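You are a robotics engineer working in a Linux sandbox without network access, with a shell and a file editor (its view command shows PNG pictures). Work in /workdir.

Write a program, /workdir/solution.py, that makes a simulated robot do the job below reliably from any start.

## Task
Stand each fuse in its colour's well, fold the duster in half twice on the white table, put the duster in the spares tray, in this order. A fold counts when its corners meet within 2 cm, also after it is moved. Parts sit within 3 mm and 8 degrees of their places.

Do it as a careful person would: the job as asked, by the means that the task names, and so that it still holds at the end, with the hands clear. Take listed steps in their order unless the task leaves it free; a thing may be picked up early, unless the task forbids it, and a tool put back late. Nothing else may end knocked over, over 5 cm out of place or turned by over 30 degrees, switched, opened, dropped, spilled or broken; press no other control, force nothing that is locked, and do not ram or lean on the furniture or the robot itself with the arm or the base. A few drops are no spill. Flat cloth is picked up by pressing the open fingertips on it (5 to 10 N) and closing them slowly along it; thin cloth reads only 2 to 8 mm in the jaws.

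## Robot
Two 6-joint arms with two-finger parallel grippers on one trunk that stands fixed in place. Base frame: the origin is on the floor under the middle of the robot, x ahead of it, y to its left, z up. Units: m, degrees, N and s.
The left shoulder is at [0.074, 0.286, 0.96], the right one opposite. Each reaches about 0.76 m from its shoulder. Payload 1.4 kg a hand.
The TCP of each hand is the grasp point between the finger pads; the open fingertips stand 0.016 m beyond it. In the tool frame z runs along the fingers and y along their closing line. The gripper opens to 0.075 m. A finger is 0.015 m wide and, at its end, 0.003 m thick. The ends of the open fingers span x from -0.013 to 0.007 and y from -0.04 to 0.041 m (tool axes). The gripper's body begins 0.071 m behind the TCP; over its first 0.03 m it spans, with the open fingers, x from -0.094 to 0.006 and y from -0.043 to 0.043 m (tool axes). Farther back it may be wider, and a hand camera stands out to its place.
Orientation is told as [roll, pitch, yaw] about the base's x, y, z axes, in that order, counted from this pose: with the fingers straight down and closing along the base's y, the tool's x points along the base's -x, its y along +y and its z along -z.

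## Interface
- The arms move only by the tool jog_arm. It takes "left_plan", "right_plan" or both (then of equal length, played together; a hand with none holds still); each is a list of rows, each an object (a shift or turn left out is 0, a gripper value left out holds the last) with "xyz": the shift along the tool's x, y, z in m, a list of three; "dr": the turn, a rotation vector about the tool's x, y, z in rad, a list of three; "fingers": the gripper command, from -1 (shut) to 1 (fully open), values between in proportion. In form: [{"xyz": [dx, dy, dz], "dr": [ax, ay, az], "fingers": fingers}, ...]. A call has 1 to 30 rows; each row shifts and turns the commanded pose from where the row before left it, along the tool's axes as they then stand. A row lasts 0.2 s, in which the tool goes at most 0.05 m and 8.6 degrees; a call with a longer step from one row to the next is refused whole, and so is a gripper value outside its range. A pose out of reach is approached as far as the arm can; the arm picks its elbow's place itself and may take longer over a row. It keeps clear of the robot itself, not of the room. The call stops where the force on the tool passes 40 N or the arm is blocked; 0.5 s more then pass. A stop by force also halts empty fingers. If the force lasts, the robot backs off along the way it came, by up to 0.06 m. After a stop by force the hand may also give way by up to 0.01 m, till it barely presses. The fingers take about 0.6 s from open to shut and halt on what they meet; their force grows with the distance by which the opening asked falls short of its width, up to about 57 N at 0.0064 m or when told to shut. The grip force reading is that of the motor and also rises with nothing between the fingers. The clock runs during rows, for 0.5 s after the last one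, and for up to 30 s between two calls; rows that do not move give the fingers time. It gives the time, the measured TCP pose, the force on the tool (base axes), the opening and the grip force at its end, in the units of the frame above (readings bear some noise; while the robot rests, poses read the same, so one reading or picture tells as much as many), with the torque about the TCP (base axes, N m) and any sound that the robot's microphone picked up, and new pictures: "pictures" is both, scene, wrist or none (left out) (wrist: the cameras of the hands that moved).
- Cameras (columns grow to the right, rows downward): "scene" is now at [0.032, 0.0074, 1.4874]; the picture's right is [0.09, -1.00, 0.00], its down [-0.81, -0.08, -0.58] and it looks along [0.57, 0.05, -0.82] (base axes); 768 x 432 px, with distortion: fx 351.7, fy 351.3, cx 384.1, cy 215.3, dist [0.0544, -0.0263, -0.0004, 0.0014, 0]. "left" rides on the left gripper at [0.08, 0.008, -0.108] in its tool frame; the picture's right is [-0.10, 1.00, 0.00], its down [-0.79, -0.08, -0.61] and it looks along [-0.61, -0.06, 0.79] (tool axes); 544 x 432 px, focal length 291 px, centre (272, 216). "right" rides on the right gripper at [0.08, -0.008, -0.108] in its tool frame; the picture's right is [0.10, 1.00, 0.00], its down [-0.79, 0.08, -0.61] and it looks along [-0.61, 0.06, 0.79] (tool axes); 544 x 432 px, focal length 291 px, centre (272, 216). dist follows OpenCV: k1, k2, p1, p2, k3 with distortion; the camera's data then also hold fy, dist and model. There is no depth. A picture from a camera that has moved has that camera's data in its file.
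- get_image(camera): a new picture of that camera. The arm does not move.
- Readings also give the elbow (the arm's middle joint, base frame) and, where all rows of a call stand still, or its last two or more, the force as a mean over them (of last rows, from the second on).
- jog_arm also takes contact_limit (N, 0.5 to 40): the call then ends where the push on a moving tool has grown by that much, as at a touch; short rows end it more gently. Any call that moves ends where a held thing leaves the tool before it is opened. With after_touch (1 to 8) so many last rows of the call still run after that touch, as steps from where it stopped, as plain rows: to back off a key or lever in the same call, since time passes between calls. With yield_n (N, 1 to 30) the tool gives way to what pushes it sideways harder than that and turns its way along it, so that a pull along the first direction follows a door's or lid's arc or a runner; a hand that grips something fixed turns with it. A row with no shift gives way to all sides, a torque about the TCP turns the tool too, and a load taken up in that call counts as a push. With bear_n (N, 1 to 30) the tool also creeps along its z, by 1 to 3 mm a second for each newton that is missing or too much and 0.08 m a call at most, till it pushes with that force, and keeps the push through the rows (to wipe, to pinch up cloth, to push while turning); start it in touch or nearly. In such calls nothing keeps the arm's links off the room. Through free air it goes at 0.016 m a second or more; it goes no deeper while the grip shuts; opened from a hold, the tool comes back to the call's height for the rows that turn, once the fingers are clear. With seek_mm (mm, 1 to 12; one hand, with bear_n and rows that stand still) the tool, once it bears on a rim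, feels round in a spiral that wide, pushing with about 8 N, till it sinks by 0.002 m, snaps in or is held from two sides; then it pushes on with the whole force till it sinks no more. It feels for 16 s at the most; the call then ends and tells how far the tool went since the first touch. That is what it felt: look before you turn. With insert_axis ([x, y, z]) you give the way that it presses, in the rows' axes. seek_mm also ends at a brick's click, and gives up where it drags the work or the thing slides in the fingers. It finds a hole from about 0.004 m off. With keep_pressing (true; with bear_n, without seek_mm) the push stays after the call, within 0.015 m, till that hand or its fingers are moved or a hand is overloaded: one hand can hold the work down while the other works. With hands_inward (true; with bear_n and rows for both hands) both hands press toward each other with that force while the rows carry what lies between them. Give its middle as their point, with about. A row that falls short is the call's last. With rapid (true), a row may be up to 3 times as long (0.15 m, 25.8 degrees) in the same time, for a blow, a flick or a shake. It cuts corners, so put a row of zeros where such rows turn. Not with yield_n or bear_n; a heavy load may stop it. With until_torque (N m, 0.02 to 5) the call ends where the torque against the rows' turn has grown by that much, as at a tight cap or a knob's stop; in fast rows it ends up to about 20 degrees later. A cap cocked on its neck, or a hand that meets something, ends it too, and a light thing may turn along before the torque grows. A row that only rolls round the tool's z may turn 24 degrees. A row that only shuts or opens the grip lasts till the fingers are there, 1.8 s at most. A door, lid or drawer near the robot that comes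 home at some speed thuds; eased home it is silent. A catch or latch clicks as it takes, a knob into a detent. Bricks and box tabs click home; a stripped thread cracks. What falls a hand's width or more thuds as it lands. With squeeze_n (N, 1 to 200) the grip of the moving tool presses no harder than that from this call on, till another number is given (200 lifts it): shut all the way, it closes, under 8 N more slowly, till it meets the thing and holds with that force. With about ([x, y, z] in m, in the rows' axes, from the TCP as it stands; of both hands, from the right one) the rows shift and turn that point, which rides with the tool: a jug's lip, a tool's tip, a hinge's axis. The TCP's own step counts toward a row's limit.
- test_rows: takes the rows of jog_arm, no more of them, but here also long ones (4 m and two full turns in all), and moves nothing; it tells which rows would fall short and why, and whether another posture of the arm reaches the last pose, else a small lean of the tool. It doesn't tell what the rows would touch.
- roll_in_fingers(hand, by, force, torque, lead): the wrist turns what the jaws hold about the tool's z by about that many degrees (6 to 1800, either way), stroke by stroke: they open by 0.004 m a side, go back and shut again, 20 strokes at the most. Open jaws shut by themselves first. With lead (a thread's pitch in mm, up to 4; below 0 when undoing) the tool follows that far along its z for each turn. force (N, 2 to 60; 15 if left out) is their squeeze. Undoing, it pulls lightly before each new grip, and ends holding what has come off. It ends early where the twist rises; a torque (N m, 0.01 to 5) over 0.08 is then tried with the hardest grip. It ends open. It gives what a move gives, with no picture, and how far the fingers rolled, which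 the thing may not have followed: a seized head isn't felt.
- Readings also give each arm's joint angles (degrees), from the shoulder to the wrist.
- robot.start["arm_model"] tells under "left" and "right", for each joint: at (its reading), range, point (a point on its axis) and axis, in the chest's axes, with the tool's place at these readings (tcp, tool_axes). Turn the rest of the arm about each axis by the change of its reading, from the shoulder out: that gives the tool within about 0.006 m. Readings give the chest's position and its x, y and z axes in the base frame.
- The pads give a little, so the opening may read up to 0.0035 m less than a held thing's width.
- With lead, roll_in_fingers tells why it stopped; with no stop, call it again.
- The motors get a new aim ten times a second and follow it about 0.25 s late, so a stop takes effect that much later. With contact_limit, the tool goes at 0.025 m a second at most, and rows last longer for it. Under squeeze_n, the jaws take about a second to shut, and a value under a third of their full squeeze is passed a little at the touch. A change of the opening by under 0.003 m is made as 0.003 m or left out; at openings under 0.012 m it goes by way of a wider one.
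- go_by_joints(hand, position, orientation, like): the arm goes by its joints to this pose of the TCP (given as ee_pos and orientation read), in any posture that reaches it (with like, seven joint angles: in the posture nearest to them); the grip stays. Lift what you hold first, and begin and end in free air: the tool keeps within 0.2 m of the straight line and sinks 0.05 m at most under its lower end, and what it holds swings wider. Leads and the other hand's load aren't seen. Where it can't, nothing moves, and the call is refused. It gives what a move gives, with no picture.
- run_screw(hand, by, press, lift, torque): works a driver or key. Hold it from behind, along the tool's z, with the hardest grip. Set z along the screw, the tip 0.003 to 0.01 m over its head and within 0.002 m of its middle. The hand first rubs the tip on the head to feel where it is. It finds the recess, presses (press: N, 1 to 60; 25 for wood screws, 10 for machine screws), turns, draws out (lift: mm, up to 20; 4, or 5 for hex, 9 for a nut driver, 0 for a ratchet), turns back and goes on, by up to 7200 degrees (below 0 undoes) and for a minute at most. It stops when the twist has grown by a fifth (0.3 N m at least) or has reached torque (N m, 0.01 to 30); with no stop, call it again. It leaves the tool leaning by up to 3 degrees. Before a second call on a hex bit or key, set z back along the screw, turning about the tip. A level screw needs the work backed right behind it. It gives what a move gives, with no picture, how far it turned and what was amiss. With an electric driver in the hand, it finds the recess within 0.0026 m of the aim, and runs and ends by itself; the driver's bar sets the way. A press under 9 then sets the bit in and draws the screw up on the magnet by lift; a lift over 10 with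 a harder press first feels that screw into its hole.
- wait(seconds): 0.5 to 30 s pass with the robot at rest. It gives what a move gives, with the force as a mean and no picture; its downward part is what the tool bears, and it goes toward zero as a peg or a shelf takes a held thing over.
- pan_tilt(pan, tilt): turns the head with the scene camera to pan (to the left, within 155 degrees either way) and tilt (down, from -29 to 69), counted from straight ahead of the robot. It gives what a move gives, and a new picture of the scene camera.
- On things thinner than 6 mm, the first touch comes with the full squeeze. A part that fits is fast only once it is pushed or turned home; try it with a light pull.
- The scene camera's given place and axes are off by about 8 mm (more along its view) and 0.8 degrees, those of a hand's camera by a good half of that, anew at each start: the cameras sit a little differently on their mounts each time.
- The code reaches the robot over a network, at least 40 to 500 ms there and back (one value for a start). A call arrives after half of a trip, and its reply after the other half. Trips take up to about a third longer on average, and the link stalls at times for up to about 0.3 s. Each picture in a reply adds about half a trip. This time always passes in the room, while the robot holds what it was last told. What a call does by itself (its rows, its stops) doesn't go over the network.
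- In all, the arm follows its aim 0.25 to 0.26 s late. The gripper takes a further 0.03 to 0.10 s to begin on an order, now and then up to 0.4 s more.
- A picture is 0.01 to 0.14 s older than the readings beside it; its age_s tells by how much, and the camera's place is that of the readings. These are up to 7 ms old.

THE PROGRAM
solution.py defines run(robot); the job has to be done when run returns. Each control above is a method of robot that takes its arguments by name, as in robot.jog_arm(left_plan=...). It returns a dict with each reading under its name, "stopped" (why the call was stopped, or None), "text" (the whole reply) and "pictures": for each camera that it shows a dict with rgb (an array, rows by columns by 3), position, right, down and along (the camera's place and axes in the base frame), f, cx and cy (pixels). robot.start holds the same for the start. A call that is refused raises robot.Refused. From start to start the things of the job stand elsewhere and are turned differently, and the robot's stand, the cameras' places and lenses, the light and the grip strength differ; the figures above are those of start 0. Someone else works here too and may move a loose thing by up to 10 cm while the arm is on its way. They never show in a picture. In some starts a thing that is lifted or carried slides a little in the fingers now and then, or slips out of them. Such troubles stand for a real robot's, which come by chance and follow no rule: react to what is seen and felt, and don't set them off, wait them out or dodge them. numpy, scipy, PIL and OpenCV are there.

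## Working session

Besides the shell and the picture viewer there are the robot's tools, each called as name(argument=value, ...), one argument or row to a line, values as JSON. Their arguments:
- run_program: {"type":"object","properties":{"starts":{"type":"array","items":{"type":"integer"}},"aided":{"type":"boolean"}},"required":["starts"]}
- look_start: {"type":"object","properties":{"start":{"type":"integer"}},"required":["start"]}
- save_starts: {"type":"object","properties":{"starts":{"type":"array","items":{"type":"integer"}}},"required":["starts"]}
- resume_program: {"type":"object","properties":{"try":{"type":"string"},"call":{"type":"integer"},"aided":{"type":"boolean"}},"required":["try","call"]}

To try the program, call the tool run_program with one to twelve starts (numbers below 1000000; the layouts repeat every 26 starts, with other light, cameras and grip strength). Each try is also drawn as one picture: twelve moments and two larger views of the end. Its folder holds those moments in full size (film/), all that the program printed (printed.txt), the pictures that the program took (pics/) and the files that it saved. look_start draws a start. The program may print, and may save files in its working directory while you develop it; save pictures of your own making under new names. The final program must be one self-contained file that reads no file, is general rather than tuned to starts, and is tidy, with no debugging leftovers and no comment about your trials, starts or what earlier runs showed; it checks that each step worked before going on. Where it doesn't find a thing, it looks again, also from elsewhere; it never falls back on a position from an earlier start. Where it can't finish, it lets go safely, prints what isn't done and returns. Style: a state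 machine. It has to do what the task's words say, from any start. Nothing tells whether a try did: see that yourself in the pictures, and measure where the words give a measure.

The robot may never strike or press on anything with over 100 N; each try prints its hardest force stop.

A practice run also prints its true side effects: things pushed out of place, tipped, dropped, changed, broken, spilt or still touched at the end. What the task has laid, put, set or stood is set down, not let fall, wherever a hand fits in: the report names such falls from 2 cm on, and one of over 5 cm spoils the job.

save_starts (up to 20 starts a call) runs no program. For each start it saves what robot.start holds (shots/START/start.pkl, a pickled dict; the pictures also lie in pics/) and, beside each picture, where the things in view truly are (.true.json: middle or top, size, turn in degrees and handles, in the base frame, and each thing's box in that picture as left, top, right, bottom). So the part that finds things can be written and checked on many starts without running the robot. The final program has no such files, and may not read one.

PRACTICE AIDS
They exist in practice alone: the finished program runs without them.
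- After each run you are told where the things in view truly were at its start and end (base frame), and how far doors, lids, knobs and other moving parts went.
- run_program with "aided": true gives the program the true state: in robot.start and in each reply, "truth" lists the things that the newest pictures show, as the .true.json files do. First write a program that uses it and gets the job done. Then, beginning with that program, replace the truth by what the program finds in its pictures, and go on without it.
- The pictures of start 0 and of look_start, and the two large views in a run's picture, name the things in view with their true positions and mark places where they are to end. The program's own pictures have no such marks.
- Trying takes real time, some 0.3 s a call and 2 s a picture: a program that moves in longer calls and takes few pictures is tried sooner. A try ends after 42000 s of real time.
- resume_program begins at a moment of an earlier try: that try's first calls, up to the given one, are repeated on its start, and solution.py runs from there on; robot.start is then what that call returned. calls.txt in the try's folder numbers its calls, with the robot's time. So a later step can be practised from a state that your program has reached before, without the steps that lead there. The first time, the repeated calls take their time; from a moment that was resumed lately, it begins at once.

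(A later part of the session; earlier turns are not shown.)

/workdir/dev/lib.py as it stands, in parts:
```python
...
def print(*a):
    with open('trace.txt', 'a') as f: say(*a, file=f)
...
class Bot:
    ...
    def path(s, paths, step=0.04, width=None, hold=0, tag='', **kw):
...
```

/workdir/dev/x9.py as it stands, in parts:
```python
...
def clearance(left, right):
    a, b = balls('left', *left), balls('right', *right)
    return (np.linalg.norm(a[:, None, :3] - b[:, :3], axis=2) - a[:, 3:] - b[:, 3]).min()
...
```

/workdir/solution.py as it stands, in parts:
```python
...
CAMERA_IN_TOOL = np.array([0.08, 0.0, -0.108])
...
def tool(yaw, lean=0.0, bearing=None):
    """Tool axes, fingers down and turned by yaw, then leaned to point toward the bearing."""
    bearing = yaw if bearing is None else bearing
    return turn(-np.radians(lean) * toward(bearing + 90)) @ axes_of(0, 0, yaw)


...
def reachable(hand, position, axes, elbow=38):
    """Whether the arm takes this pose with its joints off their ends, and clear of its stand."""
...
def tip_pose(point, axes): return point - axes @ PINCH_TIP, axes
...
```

```bash
cd /workdir && cat dev/y0.py dev/ytr.py && cat src/d_cloth_vision.py && cat src/f_cloth_job.py src/z_main.py
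```

```text
import os, re
DUSTER = 0.37
PINCH_TIP = np.array([0.002, 0, FINGER_END])
SIDE = {'left': 1, 'right': -1}
STIFFNESS = np.array([80, 80, 80, 40, 10, 10.0])
class Vars(dict):
    __getattr__ = dict.get
def variant(self, defaults, table):
    T = self.rig.robot.start
    m = re.search(r'start(\d+)', os.getcwd())
    if not hasattr(self, 'number'): self.number = int(m.group(1)) if m else LAYOUT(self)
    v = Vars(defaults); v.update(table[self.number % len(table)]); note('variant', self.number, table[self.number % len(table)])
    return v
def LAYOUT(self):
    return min(TRAYS, key=lambda s: np.linalg.norm(np.array(TRAYS[s][:2]) - np.array(TRUTH_TRAY(self))) + 0.01 * abs(TRAYS[s][2] - self.tray.yaw))
def TRUTH_TRAY(self):
    w = [t for n, t in TRUTH.items() if 'blue' in n and 'fuse' in n]
    return (w[0].get('centre') or w[0]['top'])[:2] if w else self.tray.origin[:2]
def tip_pose(point, axes): return point - axes @ PINCH_TIP, axes
def tip_of(self, hand):
    p, a = self.rig.pose(hand); return p + a @ PINCH_TIP
def truth(self, tag=''):
    t = TRUTH.get('duster')
    if not t: return
    c = np.array(t['own_corners']); b = getattr(self, 'bench', (0, 0))[1]; M = np.array([toward(b), toward(b + 90), UP])
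    rel = lambda i, j: np.round(1e3 * M @ (c[i] - c[j])).astype(int)
    note('TRUTH', tag, np.round(1e3 * (c @ M.T - [0, 0, 0.74])).astype(int), 'top', round(1e3 * (t.get('top_z') - 0.74)), '| 3-0', rel(3, 0), '2-1', rel(2, 1), '0-1', rel(0, 1), 'spread', round(1e3 * max(np.linalg.norm(a - b) for a in c for b in c)))
def status(self, tag, hands=HANDS):
    note('  ', tag, *[(h, np.round(1e3 * (tip_of(self, h) - self.level(0) * UP), 1), 'w', round(1e3 * self.rig.opening(h), 1), 'Fz', self.rig.reply[h + '_wrist_force'][2], 'tilt', round(np.degrees(np.arcsin(self.rig.pose(h)[1][2, 1])), 1)) for h in hands])
def pinch_axes(hand, point, wanted, period=180):
    best = []
    for yaw in range(-100, 101, 5):
        for lean in range(0, 43, 2):
            axes = tool(yaw, lean)
            if all(reachable(hand, *tip_pose(point + rise * UP, axes), elbow=32) for rise in (0, 0.03)):
                best.append((lean + 0.4 * abs(wrapped(yaw - wanted, period)) + 0.02 * abs(yaw), yaw, lean)); break
    _, yaw, lean = min(best); note('  axes', hand, yaw, lean, 'wanted', wanted)
    return tool(yaw, lean)
def leaned(hand, point, yaw, first=0):
    for lean in range(first, 44, 2):
        if all(reachable(hand, *tip_pose(point + rise * UP, tool(yaw, lean)), elbow=30) for rise in (0, 0.025)): note('  lean', hand, round(yaw), lean); return tool(yaw, lean)
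    note('  OUT OF REACH', hand); return tool(yaw, 40)
def tilted(hand, point, axes, way, wanted=0):
    for angle in sorted(range(-60, 61, 3), key=lambda a: abs(a - wanted)):
        pose = tip_pose(point, turn(np.radians(angle) * np.cross(UP, way)) @ axes)
        if reachable(hand, *pose, elbow=30): return pose
    note('  no tilt', hand, point)
    return within_reach(hand, *tip_pose(point, axes))
def near_corner(self, view, corner, reach=0.04):
    found = [c for c in Outline(view, corner.tip, 0.12, 0.001).corners(0.025) if gap(c.tip, corner.tip) < reach and abs(wrapped(c.bearing - corner.bearing)) < 35]
    if found: note('  corner', found[0].tip, found[0].bearing, found[0].plainness, 'moved', np.round(1e3 * (found[0].tip - corner.tip), 1))
    else: note('  corner not found')
    return found[0] if found else corner
def pressed(hand, point, axes, force):
    position, _ = tip_pose(point, axes)
    _, joints, points = posture(hand, position, axes)
    return jointed(hand, position, axes, np.cross(joints, point - points) @ (-force * UP) / STIFFNESS)
def press_close(self, points, axes, opening, force=7, passes=2):
    rig = self.rig
    goals = {h: tip_pose(p + 0.016 * UP, axes[h]) for h, p in points.items()}
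    rig.move({h: [g] for h, g in goals.items()}, step=0.02); rig.arrive(goals, passes=passes)
    rig.move({h: [tip_pose(p, axes[h]), pressed(h, p, axes[h], force)] for h, p in points.items()}, step=0.006, onward=True)
    status(self, 'pressed', points); note('   aim', *[np.round(1e3 * p, 1) for p in points.values()])
    rig.jog({h: [{'fingers': fingers(w)} for w in [*np.linspace(opening, 0.017, 2 + int((opening - 0.017) / 0.009))[1:], 0]] for h in points})
    for h in points:
        if rig.reply[h + '_gripper_force'] < 30: rig.grip([h], 0)
    status(self, 'closed', points)
def spot(self, depth, side, height):
    return self.bench[0] + depth * toward(self.bench[1]) + side * toward(self.bench[1] + 90) + height * UP
def set_bench(self):
    yaw = self.tray.yaw / 2
    for depth in np.arange(-0.12, 0.2, 0.005):
        origin = self.tray.point(depth, 0.39)
        ends = origin + np.outer([-0.185, 0.185], toward(yaw + 90))
        if ends[:, 0].min() > 0.245 and self.tray.local(ends)[0].min() > -0.125: break
    self.bench = origin, yaw; note('bench', origin, yaw)
def both(self, points, half, yaws, **kw):
    routes = {h: [within_reach(h, *tip_pose(spot(self, d, s * (p[2] if len(p) > 2 else half), z), tool(yaws[h]))) for p in points for d, z in [p[:2]]] for h, s in SIDE.items()}
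    ok = self.rig.move(routes, **kw); status(self, 'moved'); return ok
def still(self, n, hands=HANDS): self.rig.jog({h: [{}] * n for h in hands})
def ramp(a, b, n): return [tuple(p) for p in np.linspace(a, b, n + 1)[1:]]
def yaw_of(axes): return heading(np.cross(axes[:, 1], UP))
def scene_outline(self):
    return Outline(self.rig.look('scene'), self.tray.point(0.12, 0.43), 0.4)
def quad(self, o):
    (cx, cy), (w, h), a = cv2.minAreaRect(o.rim[:, :2].astype(np.float32))
    b = wrapped(a - self.bench[1], 90) + self.bench[1]
    u, v = o.rim @ toward(b), o.rim @ toward(b + 90)
    c = {name: o.rim[np.argmax(su * u + sv * v)] for name, su, sv in (('fl', 1, 1), ('fr', 1, -1), ('nl', -1, 1), ('nr', -1, -1))}
    note('quad', b, np.ptp(u), np.ptp(v), o.area)
    return b, c
def survey_duster(self):
    rig = self.rig; self.park(); set_bench(self); note('cwd', os.getcwd())
    cs = scene_outline(self).corners()[:2]; truth(self)
    cs = dict(zip(HANDS, sorted(cs, key=lambda c: -c.tip[1]))); turned = {}
    for depth, opening in ((0.024, 0.05), (0.03, 0.05), (0.016, 0.04), (0.02, 0.06)):
        axes = {h: pinch_axes(h, c.inside(depth), c.bearing, 90) for h, c in cs.items()}
        rig.travel({h: within_reach(h, *tip_pose(c.inside(depth) + 0.06 * UP, axes[h])) for h, c in cs.items()}, self.level(0.12), opening=opening)
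        cs = {h: near_corner(self, rig.look(h), c) for h, c in cs.items()}
        points = {h: c.inside(depth) for h, c in cs.items()}
        press_close(self, points, axes, opening, 7, passes=1)
        rig.move({h: [within_reach(h, *tip_pose(p + 0.025 * UP, axes[h]))] for h, p in points.items()}, step=0.012, onward=True)
        for h in list(cs):
            if rig.opening(h) > 0.0012: turned[h] = yaw_of(axes[h]) + wrapped(self.bench[1] + 45 * SIDE[h] - cs.pop(h).bearing)
        if not cs: break
    else: return None
    self.yaws = {h: float(np.clip(y, -110, 125)) for h, y in turned.items()}; note('yaws', turned)
    return self.spread
def spread(self):
    rig, yaws = self.rig, self.yaws
    mid = {h: (yaws[h] + yaw_of(rig.pose(h)[1])) / 2 for h in HANDS}
    both(self, [(0.2, 0.16, 0.13)], 0, mid, step=0.03)
    both(self, [(0.16, 0.30, 0.15), (0.1, 0.39, 0.16), (0.03, 0.39, 0.16)], 0, yaws, step=0.03)
    still(self, 3); rig.look('scene'); truth(self, 'hang')
    both(self, [(0.04, 0.35)] + ramp((0.04, 0.35), (0.33, 0.08), 6) + [(0.35, 0.03)], 0.162, yaws, step=0.022)
    rig.move({h: [within_reach(h, rig.pose(h)[0] + s * toward(self.bench[1] + 70 * SIDE[h]) + z * UP, rig.pose(h)[1]) for s, z in ((0.015, 0.005), (0.03, 0.07))] for h in HANDS}, step=0.01, opening=0.04)
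    self.park()
    return self.first
def lift_and_lay(self, points, axes, way, ends, V):
    """points: pinched; ends: where the crease is to end"""
    rig = self.rig
    def go(path, **kw):
        rig.move({h: [tilted(h, ends[h] - s * way + z * UP, axes[h], way, a) for s, z, a in path] for h in points}, **kw)
    reach = 0.185 + V.drag
    rig.move({h: [tilted(h, p + z * UP, axes[h], way) for z in (0.04, 0.1, 0.15, V.top)] for h, p in points.items()}, step=0.015, onward=True)
    status(self, 'up', points)
    go([(reach, V.top, 0)], step=0.015, onward=True); still(self, 3, points); rig.look('scene'); truth(self, 'hang')
    go([(reach - 0.03, 0.165, 5)] + ramp((reach - 0.03, 0.165, 5), (0.02, 0.04, V.tilt), 4) + [(0, 0.02, V.tilt)], step=0.014, onward=True)
    status(self, 'laid', points)
    rig.move({h: [tilted(h, ends[h] + s * way + z * UP, axes[h], way, V.tilt) for s, z in ((0.005, 0.022), (0.02, 0.04), (0.02, 0.08))] for h in points}, step=0.008, opening=0.03, onward=True)
    self.park()
def first(self):
    rig = self.rig
    V = variant(self, dict(opening=0.05, force=7, inset=0.02, drag=0.03, top=0.195, tilt=24), FIRST)
    o = scene_outline(self); truth(self, 'flat'); b, c = quad(self, o)
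    f, l = toward(b), toward(b + 90)
    tips = {h: Corner(c['n' + h[0]], b + 135 * SIDE[h]) for h in HANDS}
    def middle(h): return tips[h].tip + DUSTER / 2 * f - SIDE[h] * V.inset * l
    axes = {h: leaned(h, middle(h), b - 90 * SIDE[h]) for h in HANDS}
    rig.travel({h: within_reach(h, *tip_pose(middle(h) - 0.1 * f + 0.09 * UP, axes[h])) for h in HANDS}, self.level(0.12), opening=V.opening)
    tips = {h: near_corner(self, rig.look(h), tips[h]) for h in HANDS}
    points = {h: middle(h) for h in HANDS}
    press_close(self, points, axes, V.opening, V.force); rig.look('left'); rig.look('right'); truth(self, 'pinched')
    if min(rig.opening(h) for h in HANDS) < 0.001: return None
    centre = (points['left'] + points['right']) / 2
    back = (centre - spot(self, 0.06, 0, 0)) @ f
    lift_and_lay(self, points, axes, -f, {h: p - back * f for h, p in points.items()}, V)
    return self.second
def second(self):
    rig = self.rig; h = 'right'
    V = variant(self, dict(opening=0.05, force=7, share=0.5, drag=0.03, top=0.2, tilt=24), SECOND)
    o = scene_outline(self); truth(self, 'FOLD1'); b, c = quad(self, o)
    f, l = toward(b), toward(b + 90)
    centre = sum(c.values()) / 4
    axes = {h: leaned(h, centre, b)}
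    rig.travel({h: within_reach(h, *tip_pose(centre - 0.03 * f + 0.17 * UP, axes[h]))}, self.level(0.12), opening=V.opening)
    own = Outline(rig.look(h), centre, 0.3, 0.001); b, k = quad(self, own); note('  own', [np.round(1e3 * (k[n] - c[n])) for n in c]); c = k
    f, l = toward(b), toward(b + 90)
    point = V.share * (c['fl'] + c['fr']) / 2 + (1 - V.share) * (c['nl'] + c['nr']) / 2
    axes = {h: leaned(h, point, b)}
    press_close(self, {h: point}, axes, V.opening, V.force); rig.look(h); truth(self, 'pinched')
    if rig.opening(h) < 0.001: return None
    lift_and_lay(self, {h: point}, axes, -l, {h: point - 0.17 * l}, V)
    return self.third
def third(self):
    o = scene_outline(self); truth(self, 'FOLD2'); quad(self, o)
    return None
Job.survey_duster, Job.spread, Job.first, Job.second, Job.third = survey_duster, spread, first, second, third
FIRST = [dict(), dict(opening=0.036), dict(opening=0.064), dict(force=11)]
SECOND = [dict(opening=0.064, force=10), dict(), dict(opening=0.064, share=0.65, force=10)]
def search_fuses(self, old=Job.search_fuses):
    if self.tries['find all the fuses'] >= 3 and not self.loose: return self.survey_duster
    return old(self)
Job.search_fuses = search_fuses
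TRAYS = {0: (0.488, -0.279, 13.0), 1: (0.418, -0.343, 9.0), 2: (0.5, -0.256, 15.0), 3: (0.387, -0.321, 4.0), 4: (0.408, -0.313, 12.0), 5: (0.377, -0.363, 6.0), 6: (0.353, -0.366, 4.0), 7: (0.436, -0.271, 15.0), 8: (0.423, -0.211, 16.0), 9: (0.382, -0.343, 8.0), 10: (0.424, -0.295, 15.0), 11: (0.444, -0.321, 14.0), 12: (0.389, -0.276, 10.0), 13: (0.45, -0.321, 15.0), 14: (0.419, -0.326, 11.0), 15: (0.425, -0.297, 15.0), 16: (0.423, -0.29, 15.0), 17: (0.444, -0.32, 14.0), 18: (0.396, -0.289, 11.0), 19: (0.401, -0.345, 7.0), 20: (0.42, -0.308, 12.0), 21: (0.362, -0.352, 5.0), 22: (0.463, -0.257, 17.0), 23: (0.521, -0.281, 9.0), 24: (0.447, -0.291, 14.0), 25: (0.391, -0.323, 8.0)}


# ------------------------------------------------------------------------------------ the duster

class Corner:
    """A square corner of the duster's outline: its tip, the way that it points, and how plain it is."""

    def __init__(self, tip, bearing, plainness=1.0):
        self.tip, self.bearing, self.plainness = np.asarray(tip, float), float(bearing), plainness

    def inside(self, depth):
        return self.tip - depth * toward(self.bearing)


class Outline:
    """The duster as one picture shows it, laid onto a level plane."""

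    def __init__(self, view, middle, half=0.45, cell=0.0015):
        self.plan = Plan(middle, half, cell)
        self.rgb, self.seen = view.sample(self.plan.points), view.shows(self.plan.points, 2)
        red, green, blue = np.moveaxis(view.rgb.astype(np.float32), 2, 0)
        orange = ndimage.binary_dilation(colour_masks(view.rgb)['orange'] & (blue < 0.7 * red))
        warmth = view.sample(self.plan.points, (red - blue) * orange) * self.seen
        plain = cv2.dilate(warmth, np.ones((7, 7), np.uint8))
        labels, count = ndimage.label((warmth > 0.5 * plain) & (warmth > 25))
        sizes = np.bincount(labels.ravel(), minlength=2)[1:]
        self.mask = ndimage.binary_fill_holes(labels == 1 + sizes.argmax())
        self.area = self.mask.sum() * cell ** 2
        rims = cv2.findContours(self.mask.astype(np.uint8), cv2.RETR_EXTERNAL, cv2.CHAIN_APPROX_NONE)[0]
        self.rim = self.plan.point(rims[0][:, 0]) if rims else np.zeros((0, 3))

    def corners(self, side=0.03):
        """The places where two straight edges of this length meet squarely, the plainest first."""
        count, found = int(side / self.plan.cell), []
        if len(self.rim) < 6 * count:
            return found
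        before, after = np.roll(self.rim, count, 0) - self.rim, np.roll(self.rim, -count, 0) - self.rim
        bend = np.arctan2(np.cross(before, after)[:, 2], (before * after).sum(1)) % (2 * np.pi)
        for index in np.nonzero((bend == ndimage.minimum_filter1d(bend, count, mode='wrap'))
                                & (bend < 2.2))[0]:
            lines = []
            for way in (-1, 1):
                points = self.rim[(index + way * np.arange(3, count + 1)) % len(self.rim), :2]
                _, spread, axes = np.linalg.svd(points - points.mean(0), full_matrices=False)
                along = axes[0] * np.sign(axes[0] @ (points[-1] - points[0]))
                lines.append((points.mean(0), along, spread[1] / np.sqrt(len(points))))
            (first, one, rough), (second, other, rougher) = lines
            angle = np.degrees(np.arccos(np.clip(one @ other, -1, 1)))
            if abs(angle - 90) < 35:
                tip = first + one * np.linalg.solve(np.array([one, -other]).T, second - first)[0]
                tip = at_level(tip, self.rim[0, 2])
                misfit = np.array([(angle - 90) / 20, rough / 0.0012, rougher / 0.0012,
                                   gap(tip, self.rim[index]) / 0.006])
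                found.append(Corner(tip, heading(-one - other), np.exp(-0.5 * misfit @ misfit)))
        return sorted(found, key=lambda corner: -corner.plainness)

    # ------------------------------------------------------------------------------- duster

    def survey_duster(self):
        return None


def run(robot):
    job = Job(robot)
    job.run(job.find_tray)
```

```bash
cd /workdir && cat src/e_job.py && cat dev/build.py && cat dev/y1.py && grep -n -A22 "HAND_BALLS =" dev/x9.py | head -50
```

```text
# ------------------------------------------------------------------------------------- the job

PARKED = {'left': np.array([0.27, 0.46, 0.96]), 'right': np.array([0.27, -0.48, 0.96])}
# Views of the wells for calibrating: yaw, lean to the left, distance, slant.
RING_VIEWS = {'right': ((0, 0, 0.28, 17), (55, 0, 0.24, 17), (95, 0, 0.25, 17), (-55, 0, 0.24, 17),
                        (0, 16, 0.24, 17), (0, -16, 0.24, 17)),
              'left': ((-60, 0, 0.42, 24), (-110, 0, 0.34, 24), (-70, 0, 0.30, 20), (-15, 0, 0.34, 24))}
FUSE_OPENING = 0.042


def fuse_hold(fuse, axes):
    """The TCP for gripping a standing fuse: as deep as its well lets the fingers go."""
    return fuse.top - 0.017 * UP - axes @ [-0.004, 0.0, -0.001]


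class Job:
    """The state machine. Each state is a method that does a step and returns the next state."""

    def __init__(self, robot):
        self.rig, self.tries = Rig(robot), collections.Counter()
        self.tray = None
        self.loose, self.seated = {}, set()
        self.fuse = self.grasp = self.held = None
        self.to_do = ['stand the fuses in their wells', 'fold the duster twice',
                      'put the duster in the tray']

    def run(self, state):
        while state:
            try:
                state = state()
            except (Trouble, self.rig.robot.Refused) as trouble:
                print('Stopped:', trouble)
                state = None if state == self.give_up else self.give_up
        print('Not done: ' + '; '.join(self.to_do) if self.to_do else 'The job is done.')

    def attempt(self, what, limit):
        self.tries[what] += 1
        if self.tries[what] > limit:
            raise Trouble(f'could not {what}')
        return self.tries[what]

    def level(self, height):
        return self.tray.table + height

    def park(self, hands=HANDS):
        away = {hand: (PARKED[hand], tool(0)) for hand in hands
                if np.linalg.norm(self.rig.pose(hand)[0] - PARKED[hand]) > 0.03}
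        if away:
            self.rig.travel(away, self.level(0.14) if self.tray else PARKED['left'][2] - 0.02)

    def give_up(self):
        """Set down what the hands hold, let go and draw back."""
        for hand in HANDS:
            if self.tray and 0.001 < self.rig.opening(hand) < 0.025:
                position, axes = self.rig.pose(hand)
                self.rig.move({hand: [(at_level(position, self.level(0.02)), axes)]}, contact_limit=4)
            self.rig.grip([hand], FUSE_OPENING)
        self.park()

    # -------------------------------------------------------------------------- calibration

    def find_tray(self):
        attempt = self.attempt('find the tray', 6)
        self.tray = None
        self.park()
        self.rig.grip(HANDS, FULL_OPENING)
        if attempt > 1:
            pan, tilt = self.rig.robot.start['head pan, tilt']
            self.rig.robot.pan_tilt(pan=pan + (-12, 6, -25)[attempt % 3],
                                    tilt=min(tilt + (4, -6)[attempt % 2], 68))
        view = self.rig.picture('scene')
        self.tray = tray_from_rings(view, find_rings(view))
        return self.calibrate if self.tray else self.find_tray

    def calibrate(self):
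        rig, shots, tips, whole = self.rig, [], {}, None
        scene = rig.picture('scene')
        for hand in ('right', 'left'):
            for yaw, lean, distance, slant in RING_VIEWS[hand]:
                pose = viewpoint(hand, self.tray.origin, tool(yaw, lean, 90), distance,
                                 self.level(0.13), slant)
                if pose:
                    rig.travel({hand: pose}, self.level(0.13))
                    view = rig.picture(hand)
                    rings = find_rings(view, self.tray)
                    shots.append((hand, view, *rig.reading(hand), rings))
                    if len(rings) == len(COLOURS):
                        whole = whole or tray_from_rings(view, rings)
            self.park([hand])
            view, (position, axes) = rig.picture(hand), rig.reading(hand)
            ground = np.max([view.rgb] + [shot[1].rgb for shot in shots if shot[0] == hand], 0)
            pixels = fingertip_pixels(ground, view.project(position + OPEN_APEXES @ axes.T))
            if pixels is not None:
                tips[hand] = view, position, axes, pixels
        if whole is None or len(tips) < 2:
            return self.find_tray
        models, head_errors, tray, misfit = calibrate(
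            [shot for shot in shots if shot[4]], tips, (scene, find_rings(scene, whole)), whole)
        note('calibrated', misfit, [len(shot[4]) for shot in shots], tray.origin, tray.yaw)
        if misfit > 2:
            return self.find_tray
        rig.models, rig.head_errors, self.tray = models, head_errors, tray
        return self.survey_fuses

    # -------------------------------------------------------------------------------- fuses

    def seat(self, colour):
        """A fuse as it stands in its well."""
        well = self.tray.well(colour)
        return Fuse(colour, at_level(well, self.level(WELL_FLOOR + FUSE_LENGTH / 2)), UP, well[2])

    def is_seated(self, view, colour):
        seat = self.seat(colour)
        seen = seat.fitted(view, 0.003 * np.eye(3)[:2], reaches=(3, 2))
        hole = view.sample(self.tray.well(colour) + circle(0.5 * WELL_RADIUS, 8)[0])
        if colour_name(hole):
            note('seated?', colour, colour_name(hole), seen.support(view), gap(seen.middle, seat.middle))
        return (colour_name(hole) == colour and seen.support(view) > 0.2
                and gap(seen.middle, seat.middle) < 0.005)

    def note_fuses(self, view, middle, half):
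        """Take note of the loose fuses that stand round about a place; tells their colours."""
        found = {}
        for support, fuse in standing_fuses(view, at_level(middle, self.level(FUSE_LENGTH)), half):
            if (support > 0.38 and fuse.colour not in self.seated
                    and self.tray.clearance(fuse.middle) > 0.004):
                found.setdefault(fuse.colour, fuse)
        self.loose.update(found)
        return set(found)

    def survey_fuses(self):
        """See from the head which fuses are in their wells and where the others are."""
        self.park()
        view = self.rig.look('scene')
        self.tray = locate_tray(view, self.tray) or self.tray
        self.seated = {colour for colour in COLOURS if self.is_seated(view, colour)}
        self.loose = {}
        if len(self.seated) == len(COLOURS):
            self.to_do.remove('stand the fuses in their wells')
            return self.survey_duster
        self.note_fuses(view, self.tray.point(0, 0.05), 0.36)
        note('survey', self.seated, {c: f.middle for c, f in self.loose.items()})
        return self.choose_fuse if len(self.loose) + len(self.seated) == len(COLOURS) \
            else self.search_fuses

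    def search_fuses(self):
        """Look for the fuses that the head doesn't see with the right hand's camera."""
        self.attempt('find all the fuses', 12)
        for depth, left in ((-0.1, 0.0), (-0.1, -0.14), (-0.1, 0.16), (0.05, 0.22), (0.05, -0.16)):
            target = self.tray.point(depth, left)
            poses = [viewpoint('right', target, tool(yaw), 0.28, self.level(0.13), 20)
                     for yaw in (0, 45, -45, 80)]
            if any(poses) and len(self.loose) + len(self.seated) < len(COLOURS):
                self.rig.travel({'right': next(filter(None, poses))}, self.level(0.13))
                view = self.rig.look('right')
                self.seated |= {colour for colour in COLOURS if self.is_seated(view, colour)}
                self.note_fuses(view, target, 0.25)
        return self.choose_fuse if self.loose else self.survey_fuses

    def obstacles(self, colour):
        """The middles of the fuses other than this one."""
        others = [fuse for c, fuse in self.loose.items() if c != colour]
        return np.array([fuse.middle for fuse in others + [self.seat(c) for c in self.seated]]
                        ).reshape(-1, 3)

    def plan_grasp(self, fuse):
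        """The cost, and the tool axes for picking a fuse up and for standing it in its well."""
        others = self.obstacles(fuse.colour)

        def cost(fuse, yaw, lean, opening):
            axes = tool(yaw, lean)
            position, top = fuse_hold(fuse, axes), fuse.top
            if not (reachable('right', position, axes) and reachable('right', position + 0.06 * UP, axes)):
                return np.inf
            ahead, aside = (others - top) @ toward(yaw), np.abs((others - top) @ toward(yaw + 90))
            room = np.hypot(np.maximum(np.abs(ahead - 0.008) - 0.02, 0),
                            np.maximum(aside - opening / 2 - 0.012, 0)) - FUSE_RADIUS
            return 6000 * max(0, 0.012 - room.min(initial=1)) + 0.1 * abs(yaw - 10)

        best = np.inf, None, None
        for lean in range(0, 37, 4):
            picks = {yaw: cost(fuse, yaw, lean, FUSE_OPENING) for yaw in range(-90, 121, 10)}
            puts = {yaw: cost(self.seat(fuse.colour), yaw, lean, 0.034) + 0.2 * abs(yaw - self.tray.yaw)
                    for yaw in range(-60, 91, 10)}
            pick, put = min(picks, key=picks.get), min(puts, key=puts.get)
            if picks[pick] + puts[put] + lean < best[0]:
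                best = picks[pick] + puts[put] + lean, tool(pick, lean), tool(put, lean)
        return best

    def choose_fuse(self):
        costs = {colour: self.plan_grasp(fuse)[0] + 200 * self.tray.clearance(fuse.middle)
                 + 40 * self.tries[f'pick up the {colour} fuse'] for colour, fuse in self.loose.items()}
        self.fuse = self.loose[min(costs, key=costs.get)]
        return self.approach_fuse

    def approach_fuse(self):
        """Hover over the fuse and see it from close by, till it is where the hand goes down."""
        rig, colour = self.rig, self.fuse.colour
        self.attempt(f'pick up the {colour} fuse', 10)
        cost, *self.grasp = self.plan_grasp(self.fuse)
        if cost == np.inf:
            raise Trouble(f'the {colour} fuse is out of reach')
        hover = fuse_hold(self.fuse, self.grasp[0]) + 0.06 * UP, self.grasp[0]
        rig.travel({'right': hover}, self.level(0.11), opening=FUSE_OPENING)
        view = rig.look('right')
        if colour not in self.note_fuses(view, self.fuse.middle, 0.13):
            return self.survey_fuses
        moved, self.fuse = gap(self.fuse.middle, self.loose[colour].middle), self.loose[colour]
        note('fuse', colour, self.fuse.middle, 'moved', moved)
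        return self.approach_fuse if moved > 0.012 else self.grasp_fuse

    def grasp_fuse(self):
        rig, axes = self.rig, self.grasp[0]
        position = fuse_hold(self.fuse, axes)
        rig.arrive({'right': (position + 0.04 * UP, axes)})
        if rig.move({'right': [(position, axes)]}, step=0.01, onward=True, contact_limit=8):
            rig.jog({'right': [{'fingers': fingers(2 * FUSE_RADIUS + 0.005)}, {'fingers': -1}]})
            if self.holds_fuse():
                position, axes = rig.pose('right')
                note('grasped', (self.fuse.top - position) @ axes, rig.opening('right'))
                self.held = Fuse(self.fuse.colour, (self.fuse.middle - position) @ axes * [1, 0, 1],
                                 axes[2] * [1, 0, 1])
                return self.carry_fuse
        return self.withdraw

    def holds_fuse(self):
        return (abs(self.rig.opening('right') - 2 * FUSE_RADIUS + 0.001) < 0.004
                and self.rig.reply['right_gripper_force'] > 20)

    def withdraw(self):
        """Open the fingers and rise straight up, clear of the fuses."""
        self.rig.grip(['right'], 0.034 if self.rig.opening('right') < 0.03 else FUSE_OPENING)
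        position, axes = self.rig.pose('right')
        self.rig.move({'right': [(at_level(position, max(position[2] + 0.05, self.level(0.1))), axes)]},
                      step=0.015)
        return self.survey_fuses

    def in_hand(self):
        """The held fuse, in the base frame."""
        position, axes = self.rig.pose('right')
        return Fuse(self.held.colour, position + axes @ self.held.middle, axes @ self.held.axis)

    def upright_at(self, foot, axes):
        """The pose, near these axes, that holds the fuse upright with its foot at a point."""
        axes = turn(np.cross(axes @ self.held.axis, UP)) @ axes
        return foot - axes @ self.held.foot, axes

    def carry_fuse(self):
        """Take the fuse to its well: low where the way is free, else over the other fuses."""
        start, well = self.fuse.foot, self.tray.well(self.fuse.colour)
        others = self.obstacles(self.fuse.colour)

        def free(way):
            points = np.concatenate([np.linspace(a, b, 20) for a, b in zip(way, way[1:])])
            return np.linalg.norm(flat(points[:, None] - others), axis=2).min(initial=1) > 0.038

        ways = [[start, well]] + [[start, well - depth * toward(self.tray.yaw), well]
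                                  for depth in (0.05, 0.09, -0.05)]
        way = next(filter(free, ways), None)
        points = np.concatenate([np.linspace(a, b, 2 + int(gap(a, b) / 0.012))[1:]
                                 for a, b in itertools.pairwise([start] + (way or ways[0]))])
        depth, _ = self.tray.local(points)
        ground = np.where(depth > 0.01, TRAY_HEIGHT, WELL_TOP)
        ground = np.clip(ground + 0.02 - self.tray.clearance(points), 0, ground) if way else FUSE_LENGTH + 0.004
        points[:, 2] = self.level(ground + 0.012)
        rotation = turn_between(*self.grasp)
        route = [within_reach('right', *self.upright_at(point, turn(share * rotation) @ self.grasp[0]))
                 for point, share in zip(points, np.linspace(0, 1, len(points)))]
        route.append(self.upright_at(well + 0.012 * UP, self.grasp[1]))
        self.rig.move({'right': route}, step=0.02)
        return self.aim_fuse if self.holds_fuse() else self.withdraw

    def aim_fuse(self):
        """See how the fuse sits in the fingers, and where its well is."""
        self.attempt(f'get the {self.fuse.colour} fuse into its well', 8)
        view, expected = self.rig.look('right'), self.in_hand()
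        position, axes = self.rig.pose('right')
        seen = held_fuse(view, expected, axes)
        note('in hand', seen.support(view), (seen.foot - expected.foot) @ axes,
             np.degrees(np.cross(expected.axis, seen.axis)) @ axes)
        if seen.support(view) > 0.3:
            self.held = Fuse(seen.colour, (seen.middle - position) @ axes, seen.axis @ axes)
        tray = locate_tray(view, self.tray)
        if tray is None:
            self.rig.shift('right', 0.06 * UP)
            tray = locate_tray(self.rig.look('scene'), self.tray)
            if tray is None:
                return self.aim_fuse
        moved, self.tray = gap(tray.well(seen.colour), self.tray.well(seen.colour)), tray
        note('tray moved', moved)
        if moved < 0.012:
            return self.insert_fuse
        self.fuse = self.in_hand()
        self.grasp[0] = self.rig.pose('right')[1]
        return self.carry_fuse

    def insert_fuse(self):
        rig, colour = self.rig, self.fuse.colour
        well = self.tray.well(colour)
        floor = at_level(well, self.level(WELL_FLOOR))
        rig.arrive({'right': self.upright_at(well + 0.004 * UP, self.grasp[1])}, 0.0007, 4)
        rig.move({'right': [self.upright_at(floor - 0.003 * UP, self.grasp[1])]}, step=0.006, onward=True)
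        note('  lowered', 1e3 * (self.in_hand().foot - floor), rig.reply['right_wrist_force'])
        if not self.holds_fuse():
            return self.withdraw
        if 0.003 < self.in_hand().foot[2] - floor[2] < 0.013:
            rig.move({'right': [self.upright_at(floor - 0.016 * UP, self.grasp[1])]}, step=0.006,
                     onward=True)
            note('  pushed', 1e3 * (self.in_hand().foot - floor), rig.reply['right_wrist_force'])
        if self.in_hand().foot[2] > floor[2] + 0.008:
            rig.move({'right': [self.upright_at(well + 0.012 * UP, self.grasp[1])]}, step=0.012,
                     onward=True)
            return self.aim_fuse
        rig.move({'right': [rig.pose('right')]}, step=0.006, onward=True)
        return self.withdraw

"""build.py [final] | [resume=RUN:CALL] [start=state] [stop=state] [extra=file]"""
import sys,glob,re,ast,pickle
opt=dict((a.split('=',1)+[''])[:2] for a in sys.argv[1:])
parts=[open(f).read() for f in sorted(glob.glob('/workdir/src/[a-y]_*.py'))]
src=''.join(parts)
if 'final' in opt:
    src+=open('/workdir/src/z_main.py').read()
    drop=set()
    for n in ast.walk(ast.parse(src)):
        if isinstance(n,ast.Expr) and isinstance(n.value,ast.Call) and getattr(n.value.func,'id','')=='note': drop|=set(range(n.lineno,n.end_lineno+1))
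    src=''.join(l for i,l in enumerate(src.splitlines(True),1) if i not in drop)
else:
    if 'extra' in opt: src+=''.join('\n'+open('/workdir/dev/'+f+'.py').read() for f in opt['extra'].split(','))
    blobs={}
    for item in filter(None,opt.get('resume','').split(',')):
        r,c=item.split(':'); d=(glob.glob(f'/workdir/runs/{r}') or glob.glob(f'/workdir/runs/{r}*'))[0]
        rows=[l.split() for l in open(d+'/states.txt')]
        row=[x for x in rows if (x[0]==c or x[1]==c)][-1 if c.isdigit() else 0]; call=int(row[0])
        L=pickle.load(open(d+'/log.pkl','rb')); call=max([k for k in L if k<=call and 'clock' in L[k][2]] or [call]); key=L[call][2]['clock'] if call in L else float(row[3])
        blobs[key]=(call,row[2]); print('resume',d[9:],'call',call,row[1])
    src+=open('/workdir/dev/wrap.py').read()+f"\nRESUME={blobs!r}\nSTART_STATE={opt.get('start')!r}\nSTOP_STATE={opt.get('stop')!r}\nVARIANT={opt.get('v')!r}\n"
compile(src,'solution.py','exec'); open('/workdir/solution.py','w').write(src); print(len(src.splitlines()),'lines')
def own(k): return np.array(TRUTH['duster']['own_corners'][k])
def corner_pinch(self, h, tip, bearing, opening, outside=0.007, force=4, tilt=3):
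    rig = self.rig
    point = tip + (outside - opening / 2) * toward(bearing)
    yaw = min((wrapped(bearing + s) for s in (90, -90)), key=lambda y: abs(y - heading(point - ARM_BASE[h])))
    axes = turn(np.radians(tilt) * toward(bearing + 90)) @ leaned(h, point, yaw)
    rig.travel({h: within_reach(h, *tip_pose(point + 0.03 * UP, axes))}, self.level(0.05), opening=opening)
    press_close(self, {h: point}, {h: axes}, opening, force, passes=1)
    return point, axes
def first(self):
    rig = self.rig; h, k = 'left', 0
    o = scene_outline(self); b, c = quad(self, o)
    rig.travel({h: within_reach(h, *tip_pose(c['nl'] + 0.07 * UP + [0.03, -0.02, 0], tool(45)))}, self.level(0.1), opening=0.05)
    tip = near_corner(self, rig.look(h), Corner(c['nl'], b + 135)); off = tip.tip - own(k); note('off', off)
    home, out = tip.tip, toward(tip.bearing)
    for n, v in enumerate(TRIALS['start34' in os.getcwd()]):
        V = Vars(opening=0.05, tilt=0, z=0.02, wide=0.04, sweep=0.0, rise=0.0, force=4); V.update(v); note('trial', n, v)
        way = -out if n % 2 == 0 else out
        now = at_level(own(k) + off, home[2])
        point, axes = corner_pinch(self, h, now, heading(-way), V.opening, force=V.force)
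        if rig.opening(h) < 0.001: note('MISSED'); rig.shift(h, 0.05 * UP); rig.look(h); note('   corner', np.round(1e3 * (own(k) + off - now))); point, axes = corner_pinch(self, h, at_level(own(k) + off, home[2]), heading(-way), 0.05)
        goal = home - 0.25 * out if n % 2 == 0 else home
        land = goal - (V.opening - 0.012) * way
        mid, r = (point + land) / 2, gap(point, land) / 2
        path = [tilted(h, mid - r * np.cos(a) * way + (0.8 * r * np.sin(a) + V.z * a / np.pi) * UP, axes, way, V.tilt * a / np.pi) for a in np.radians([25, 50, 75, 100, 125, 150, 180])]
        rig.move({h: path}, step=0.018, onward=True); status(self, 'aimed', [h]); rig.look(h); at = tip_of(self, h)
        M = np.array([way, np.cross(UP, way), UP]); note('   held', np.round(1e3 * M @ (own(k) + off - at)))
        p, a = path[-1]
        if V.sweep: rig.move({h: [(p + V.sweep * way + V.rise * UP, a)]}, step=0.008, opening=V.wide, onward=True)
        else: rig.jog({h: [{'fingers': fingers(V.wide)}, {}, {}]})
        rig.move({h: [(rig.pose(h)[0] + 0.06 * UP + 0.01 * way, a)]}, step=0.02); rig.look(h)
        note('   RESULT', v, np.round(1e3 * M @ (own(k) + off - at_level(at, home[2]))))
    return None
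Job.first = first
TRIALS = [[dict(), dict(tilt=40, z=0.025, wide=0.03, sweep=0.04, rise=0.03), dict(z=0.012, wide=0.02, sweep=0.06), dict(tilt=40, z=0.014, wide=0.016, sweep=0.06), dict(opening=0.036), dict(opening=0.036, tilt=40, z=0.02, wide=0.02, sweep=0.05, rise=0.01)],
          [dict(opening=0.036, z=0.012, wide=0.02, sweep=0.05), dict(opening=0.036, z=0.03, wide=0.06), dict(z=0.035, wide=0.07), dict(opening=0.028, z=0.015), dict(z=0.02, wide=0.04, sweep=0.05), dict(opening=0.06, tilt=40, z=0.02, wide=0.02, sweep=0.06)]]
1:HAND_BALLS = np.array([[x, y, -0.09, 0.022] for x in (-0.075, -0.045, -0.012) for y in (-0.03, 0, 0.03)]
2-                      + [[-0.044, 0, -0.13, 0.035], [-0.044, 0, -0.17, 0.035], [0.085, 0, -0.115, 0.028],
3-                         [0.03, 0, -0.13, 0.015], [0, 0, 0, 0.012], [-0.015, 0, -0.04, 0.022]])
4-def balls(hand, position, axes):
5-    _, _, points = posture(hand, position, axes)
6-    arm = np.linspace(points[3], points[2], 5)
7-    return np.vstack([np.c_[position + HAND_BALLS[:, :3] @ axes.T, HAND_BALLS[:, 3]], np.c_[arm, np.full(5, 0.04)]])
8-def clearance(left, right):
9-    a, b = balls('left', *left), balls('right', *right)
10-    return (np.linalg.norm(a[:, None, :3] - b[:, :3], axis=2) - a[:, 3:] - b[:, 3]).min()
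11-def spread_of():
12-    c = np.array(TRUTH['duster']['own_corners']); return 1e3 * max(np.linalg.norm(a - b) for a in c for b in c)
13-def leaned(hand, point, yaw, first=0):
14-    for lean in range(first, 44, 2):
15-        if all(reachable(hand, *tip_pose(point + rise * UP, tool(yaw, lean)), elbow=30) for rise in (0, 0.02)): return tool(yaw, lean)
16-    return tool(yaw, 42)
17-def close_in(self, edges, outs, axes, opening, force):
18-    """edges: edge points; outs: outward unit vectors"""
19-    rig = self.rig
20-    def at(h, w): return edges[h] + (0.007 - opening + w / 2) * outs[h]
21-    goals = {h: tip_pose(at(h, opening) + 0.016 * UP, axes[h]) for h in edges}
22-    rig.move({h: [g] for h, g in goals.items()}, step=0.015); rig.arrive(goals, passes=1)
23-    rig.move({h: [tip_pose(at(h, opening), axes[h]), pressed(h, at(h, opening), axes[h], force)] for h in edges}, step=0.006, onward=True)
```

```bash
cd /workdir; ls dev
```

```text
base0.py
build.py
cal1.py
cal2.py
cal3.py
cal4.py
calls.py
cmp.sh
e1.py
e2.py
e3.py
e4.py
e5.py
grid.py
lib.py
mock.py
mos.py
off.py
show.sh
t1.py
t2.py
t3.py
t4.py
t5.py
t6.py
t7.py
t8.py
t_held.py
trays.pkl
wrap.py
x0.py
x1.py
x10.py
x2.py
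x3.py
x4.py
x5.py
x6.py
x7.py
x8.py
x9.py
y0.py
y1.py
ytr.py
```

```bash
cd /workdir && cat dev/wrap.py | head -70 && head -10 dev/x9.py > dev/balls.py && python dev/build.py extra=ytr,y0,balls && cat > /tmp/c1.py <<'E'
import sys; sys.path.insert(0,'/workdir')
from solution import *
import solution; solution.note=lambda *a: None
T=0.74
for x0,y0 in ((0.31,-0.015),(0.36,-0.015),(0.31,0.03)):
    R=np.array([x0+0.03,y0+0.03,T]); L=np.array([x0+0.155,y0+0.025,T])
    print('near edge',x0,'right end',y0)
    for ll in (20,30,40,50):
        for ly in (-90,-75):
            Lp=tip_pose(L,tool(ly,ll)); 
            row=[reachable('left',*Lp,elbow=30), reachable('left',*tip_pose(L+[0.028,0,0],tool(ly,ll)),elbow=30)]
            for ra in (tool(-45),tool(-45,-15),tool(-45,20,45),tool(-20,25,45),tool(0,30,45)):
                Rp=tip_pose(R,ra); row.append((int(reachable('right',*Rp)),round(1e3*clearance(Lp,Rp))))
            print(ly,ll,row, 'camz',round((Lp[0]+Lp[1]@CAMERA_IN_TOOL)[2]-T,3))
E
python /tmp/c1.py
```

```text
# ---- development wrapper
import pickle, base64, time, zlib, traceback
np.set_printoptions(precision=4, suppress=True, linewidth=200)
def _fmt(a):
    if isinstance(a, (float, np.floating)): return '%.4g' % a
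    if isinstance(a, np.ndarray): return '[' + ' '.join(_fmt(x) if a.ndim > 1 else '%g' % round(float(x), 4) for x in a) + ']'
    if isinstance(a, dict): return '{' + ', '.join(f'{k}: {_fmt(v)}' for k, v in a.items()) + '}'
    if isinstance(a, (list, tuple)): return '(' + ', '.join(_fmt(v) for v in a) + ')'
    return str(a)
def note(*a):
    with open('trace.txt', 'a') as f: f.write(' '.join(_fmt(x) for x in a) + '\n')
TRUTH = {}
class Spy:
    def __init__(s, robot, n=0):
        s._r, s.n, s.start, s.Refused, s.log, s.rig = robot, n, robot.start, robot.Refused, {}, None
        for t in robot.start.get('truth') or []: TRUTH[t['name']] = t
    def __getattr__(s, name):
        def call(**kw):
            s.n += 1
            r = getattr(s._r, name)(**kw)
            for c, p in (r.get('pictures') or {}).items(): cv2.imwrite(f'p{s.n:03d}{c[0]}.png', p['rgb'][:, :, ::-1]); note(f'  #{s.n} pic {c}')
            for t in r.get('truth') or []: TRUTH[t['name']] = t
            s.log[s.n] = (name, kw, {k: ({c: {a: b for a, b in p.items() if a != 'rgb'} for c, p in v.items()} if k == 'pictures' else v) for k, v in r.items()})
            extra = [l[:170] for l in r['text'].split('\n') if l and not any(l.startswith(k) for k in ('clock', 'left_', 'right_', 'chest', 'head', 'left joints', 'right joints'))]
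            if name == 'jog_arm' and extra: note(f'  #{s.n} !', *extra)
            return r
        return call
def run(robot):
    call, blob = RESUME[min(RESUME, key=lambda t: abs(t - robot.start['clock']))] if RESUME else (0, '')
    spy = Spy(robot, call); job = Job(spy); state = 'find_tray'
    if RESUME:
        state, saved, rig = _load(blob)
        job.__dict__.update(saved); job.rig.__dict__.update(rig)
    state = START_STATE or state
    def traced(f):
        def g():
            note(f"#{spy.n} t={job.rig.reply['clock']:.0f} {f.__name__}")
            with open('states.txt', 'a') as out: out.write(f'{spy.n} {f.__name__} ' + _dump((f.__name__, {k: v for k, v in job.__dict__.items() if k != 'rig' and not callable(v)}, {k: v for k, v in job.rig.__dict__.items() if k not in ('robot', 'reply')})) + f" {job.rig.reply['clock']}\n")
            if f.__name__ == STOP_STATE: return None
            nxt = f()
            return nxt and traced(nxt)
        return g
    try: job.run(traced(getattr(job, state)))
    except Exception as e: note(traceback.format_exc()); print('CRASH', repr(e)[:200])
    finally: pickle.dump(spy.log, open('log.pkl', 'wb'))
import io
class _P(pickle.Pickler):
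    def persistent_id(s, o):
        return o.__name__ if isinstance(o, type) and globals().get(o.__name__) is o and o.__module__ == Job.__module__ else None
    def reducer_override(s, o):
        return NotImplemented
class _U(pickle.Unpickler):
    def persistent_load(s, name): return globals()[name]
def _dump(x):
    b = io.BytesIO(); _P(b, 2).dump(x); return base64.b64encode(zlib.compress(b.getvalue())).decode()
def _load(text): return _U(io.BytesIO(zlib.decompress(base64.b64decode(text)))).load()
1408 lines
near edge 0.31 right end -0.015
-90 20 [True, True, (1, -15), (1, -16), (1, 9), (1, 5), (1, 17)] camz 0.09
-75 20 [True, True, (1, -16), (1, -9), (1, 16), (1, 9), (1, 23)] camz 0.09
-90 30 [True, True, (1, -10), (1, -3), (1, 21), (1, 7), (1, 19)] camz 0.068
-75 30 [True, True, (1, -9), (1, -5), (1, 21), (1, 10), (1, 20)] camz 0.068
-90 40 [True, True, (1, 5), (1, 12), (1, 38), (1, 18), (1, 21)] camz 0.045
-75 40 [True, True, (1, -2), (1, 3), (1, 31), (1, 12), (1, 18)] camz 0.045
-90 50 [True, True, (1, 16), (1, 19), (1, 52), (1, 33), (1, 31)] camz 0.02
-75 50 [True, True, (1, 6), (1, 10), (1, 41), (1, 22), (1, 20)] camz 0.02
near edge 0.36 right end -0.015
-90 20 [True, False, (1, -15), (1, -16), (1, 9), (1, 5), (1, 17)] camz 0.09
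-75 20 [True, False, (1, -16), (1, -9), (1, 16), (1, 9), (1, 23)] camz 0.09
-90 30 [True, True, (1, -10), (1, -3), (1, 21), (1, 7), (1, 19)] camz 0.068
-75 30 [True, True, (1, -9), (1, -5), (1, 21), (1, 10), (1, 20)] camz 0.068
-90 40 [True, True, (1, 5), (1, 12), (1, 38), (1, 18), (1, 21)] camz 0.045
-75 40 [True, True, (1, -2), (1, 3), (1, 31), (1, 12), (1, 18)] camz 0.045
-90 50 [True, True, (1, 16), (1, 19), (1, 52), (1, 33), (1, 31)] camz 0.02
-75 50 [True, True, (1, 6), (1, 10), (1, 41), (1, 22), (1, 20)] camz 0.02
near edge 0.31 right end 0.03
-90 20 [True, True, (1, -15), (1, -16), (1, 9), (1, 5), (1, 17)] camz 0.09
-75 20 [True, True, (1, -16), (1, -9), (1, 16), (1, 9), (1, 23)] camz 0.09
-90 30 [True, True, (1, -10), (1, -3), (1, 21), (1, 7), (1, 19)] camz 0.068
-75 30 [True, True, (1, -9), (1, -5), (1, 21), (1, 10), (1, 20)] camz 0.068
-90 40 [True, True, (1, 5), (1, 12), (1, 38), (1, 18), (1, 21)] camz 0.045
-75 40 [True, True, (1, -2), (1, 3), (1, 31), (1, 12), (1, 18)] camz 0.045
-90 50 [True, True, (1, 16), (1, 19), (1, 52), (1, 33), (1, 31)] camz 0.02
-75 50 [True, True, (1, 6), (1, 10), (1, 41), (1, 22), (1, 20)] camz 0.02
```

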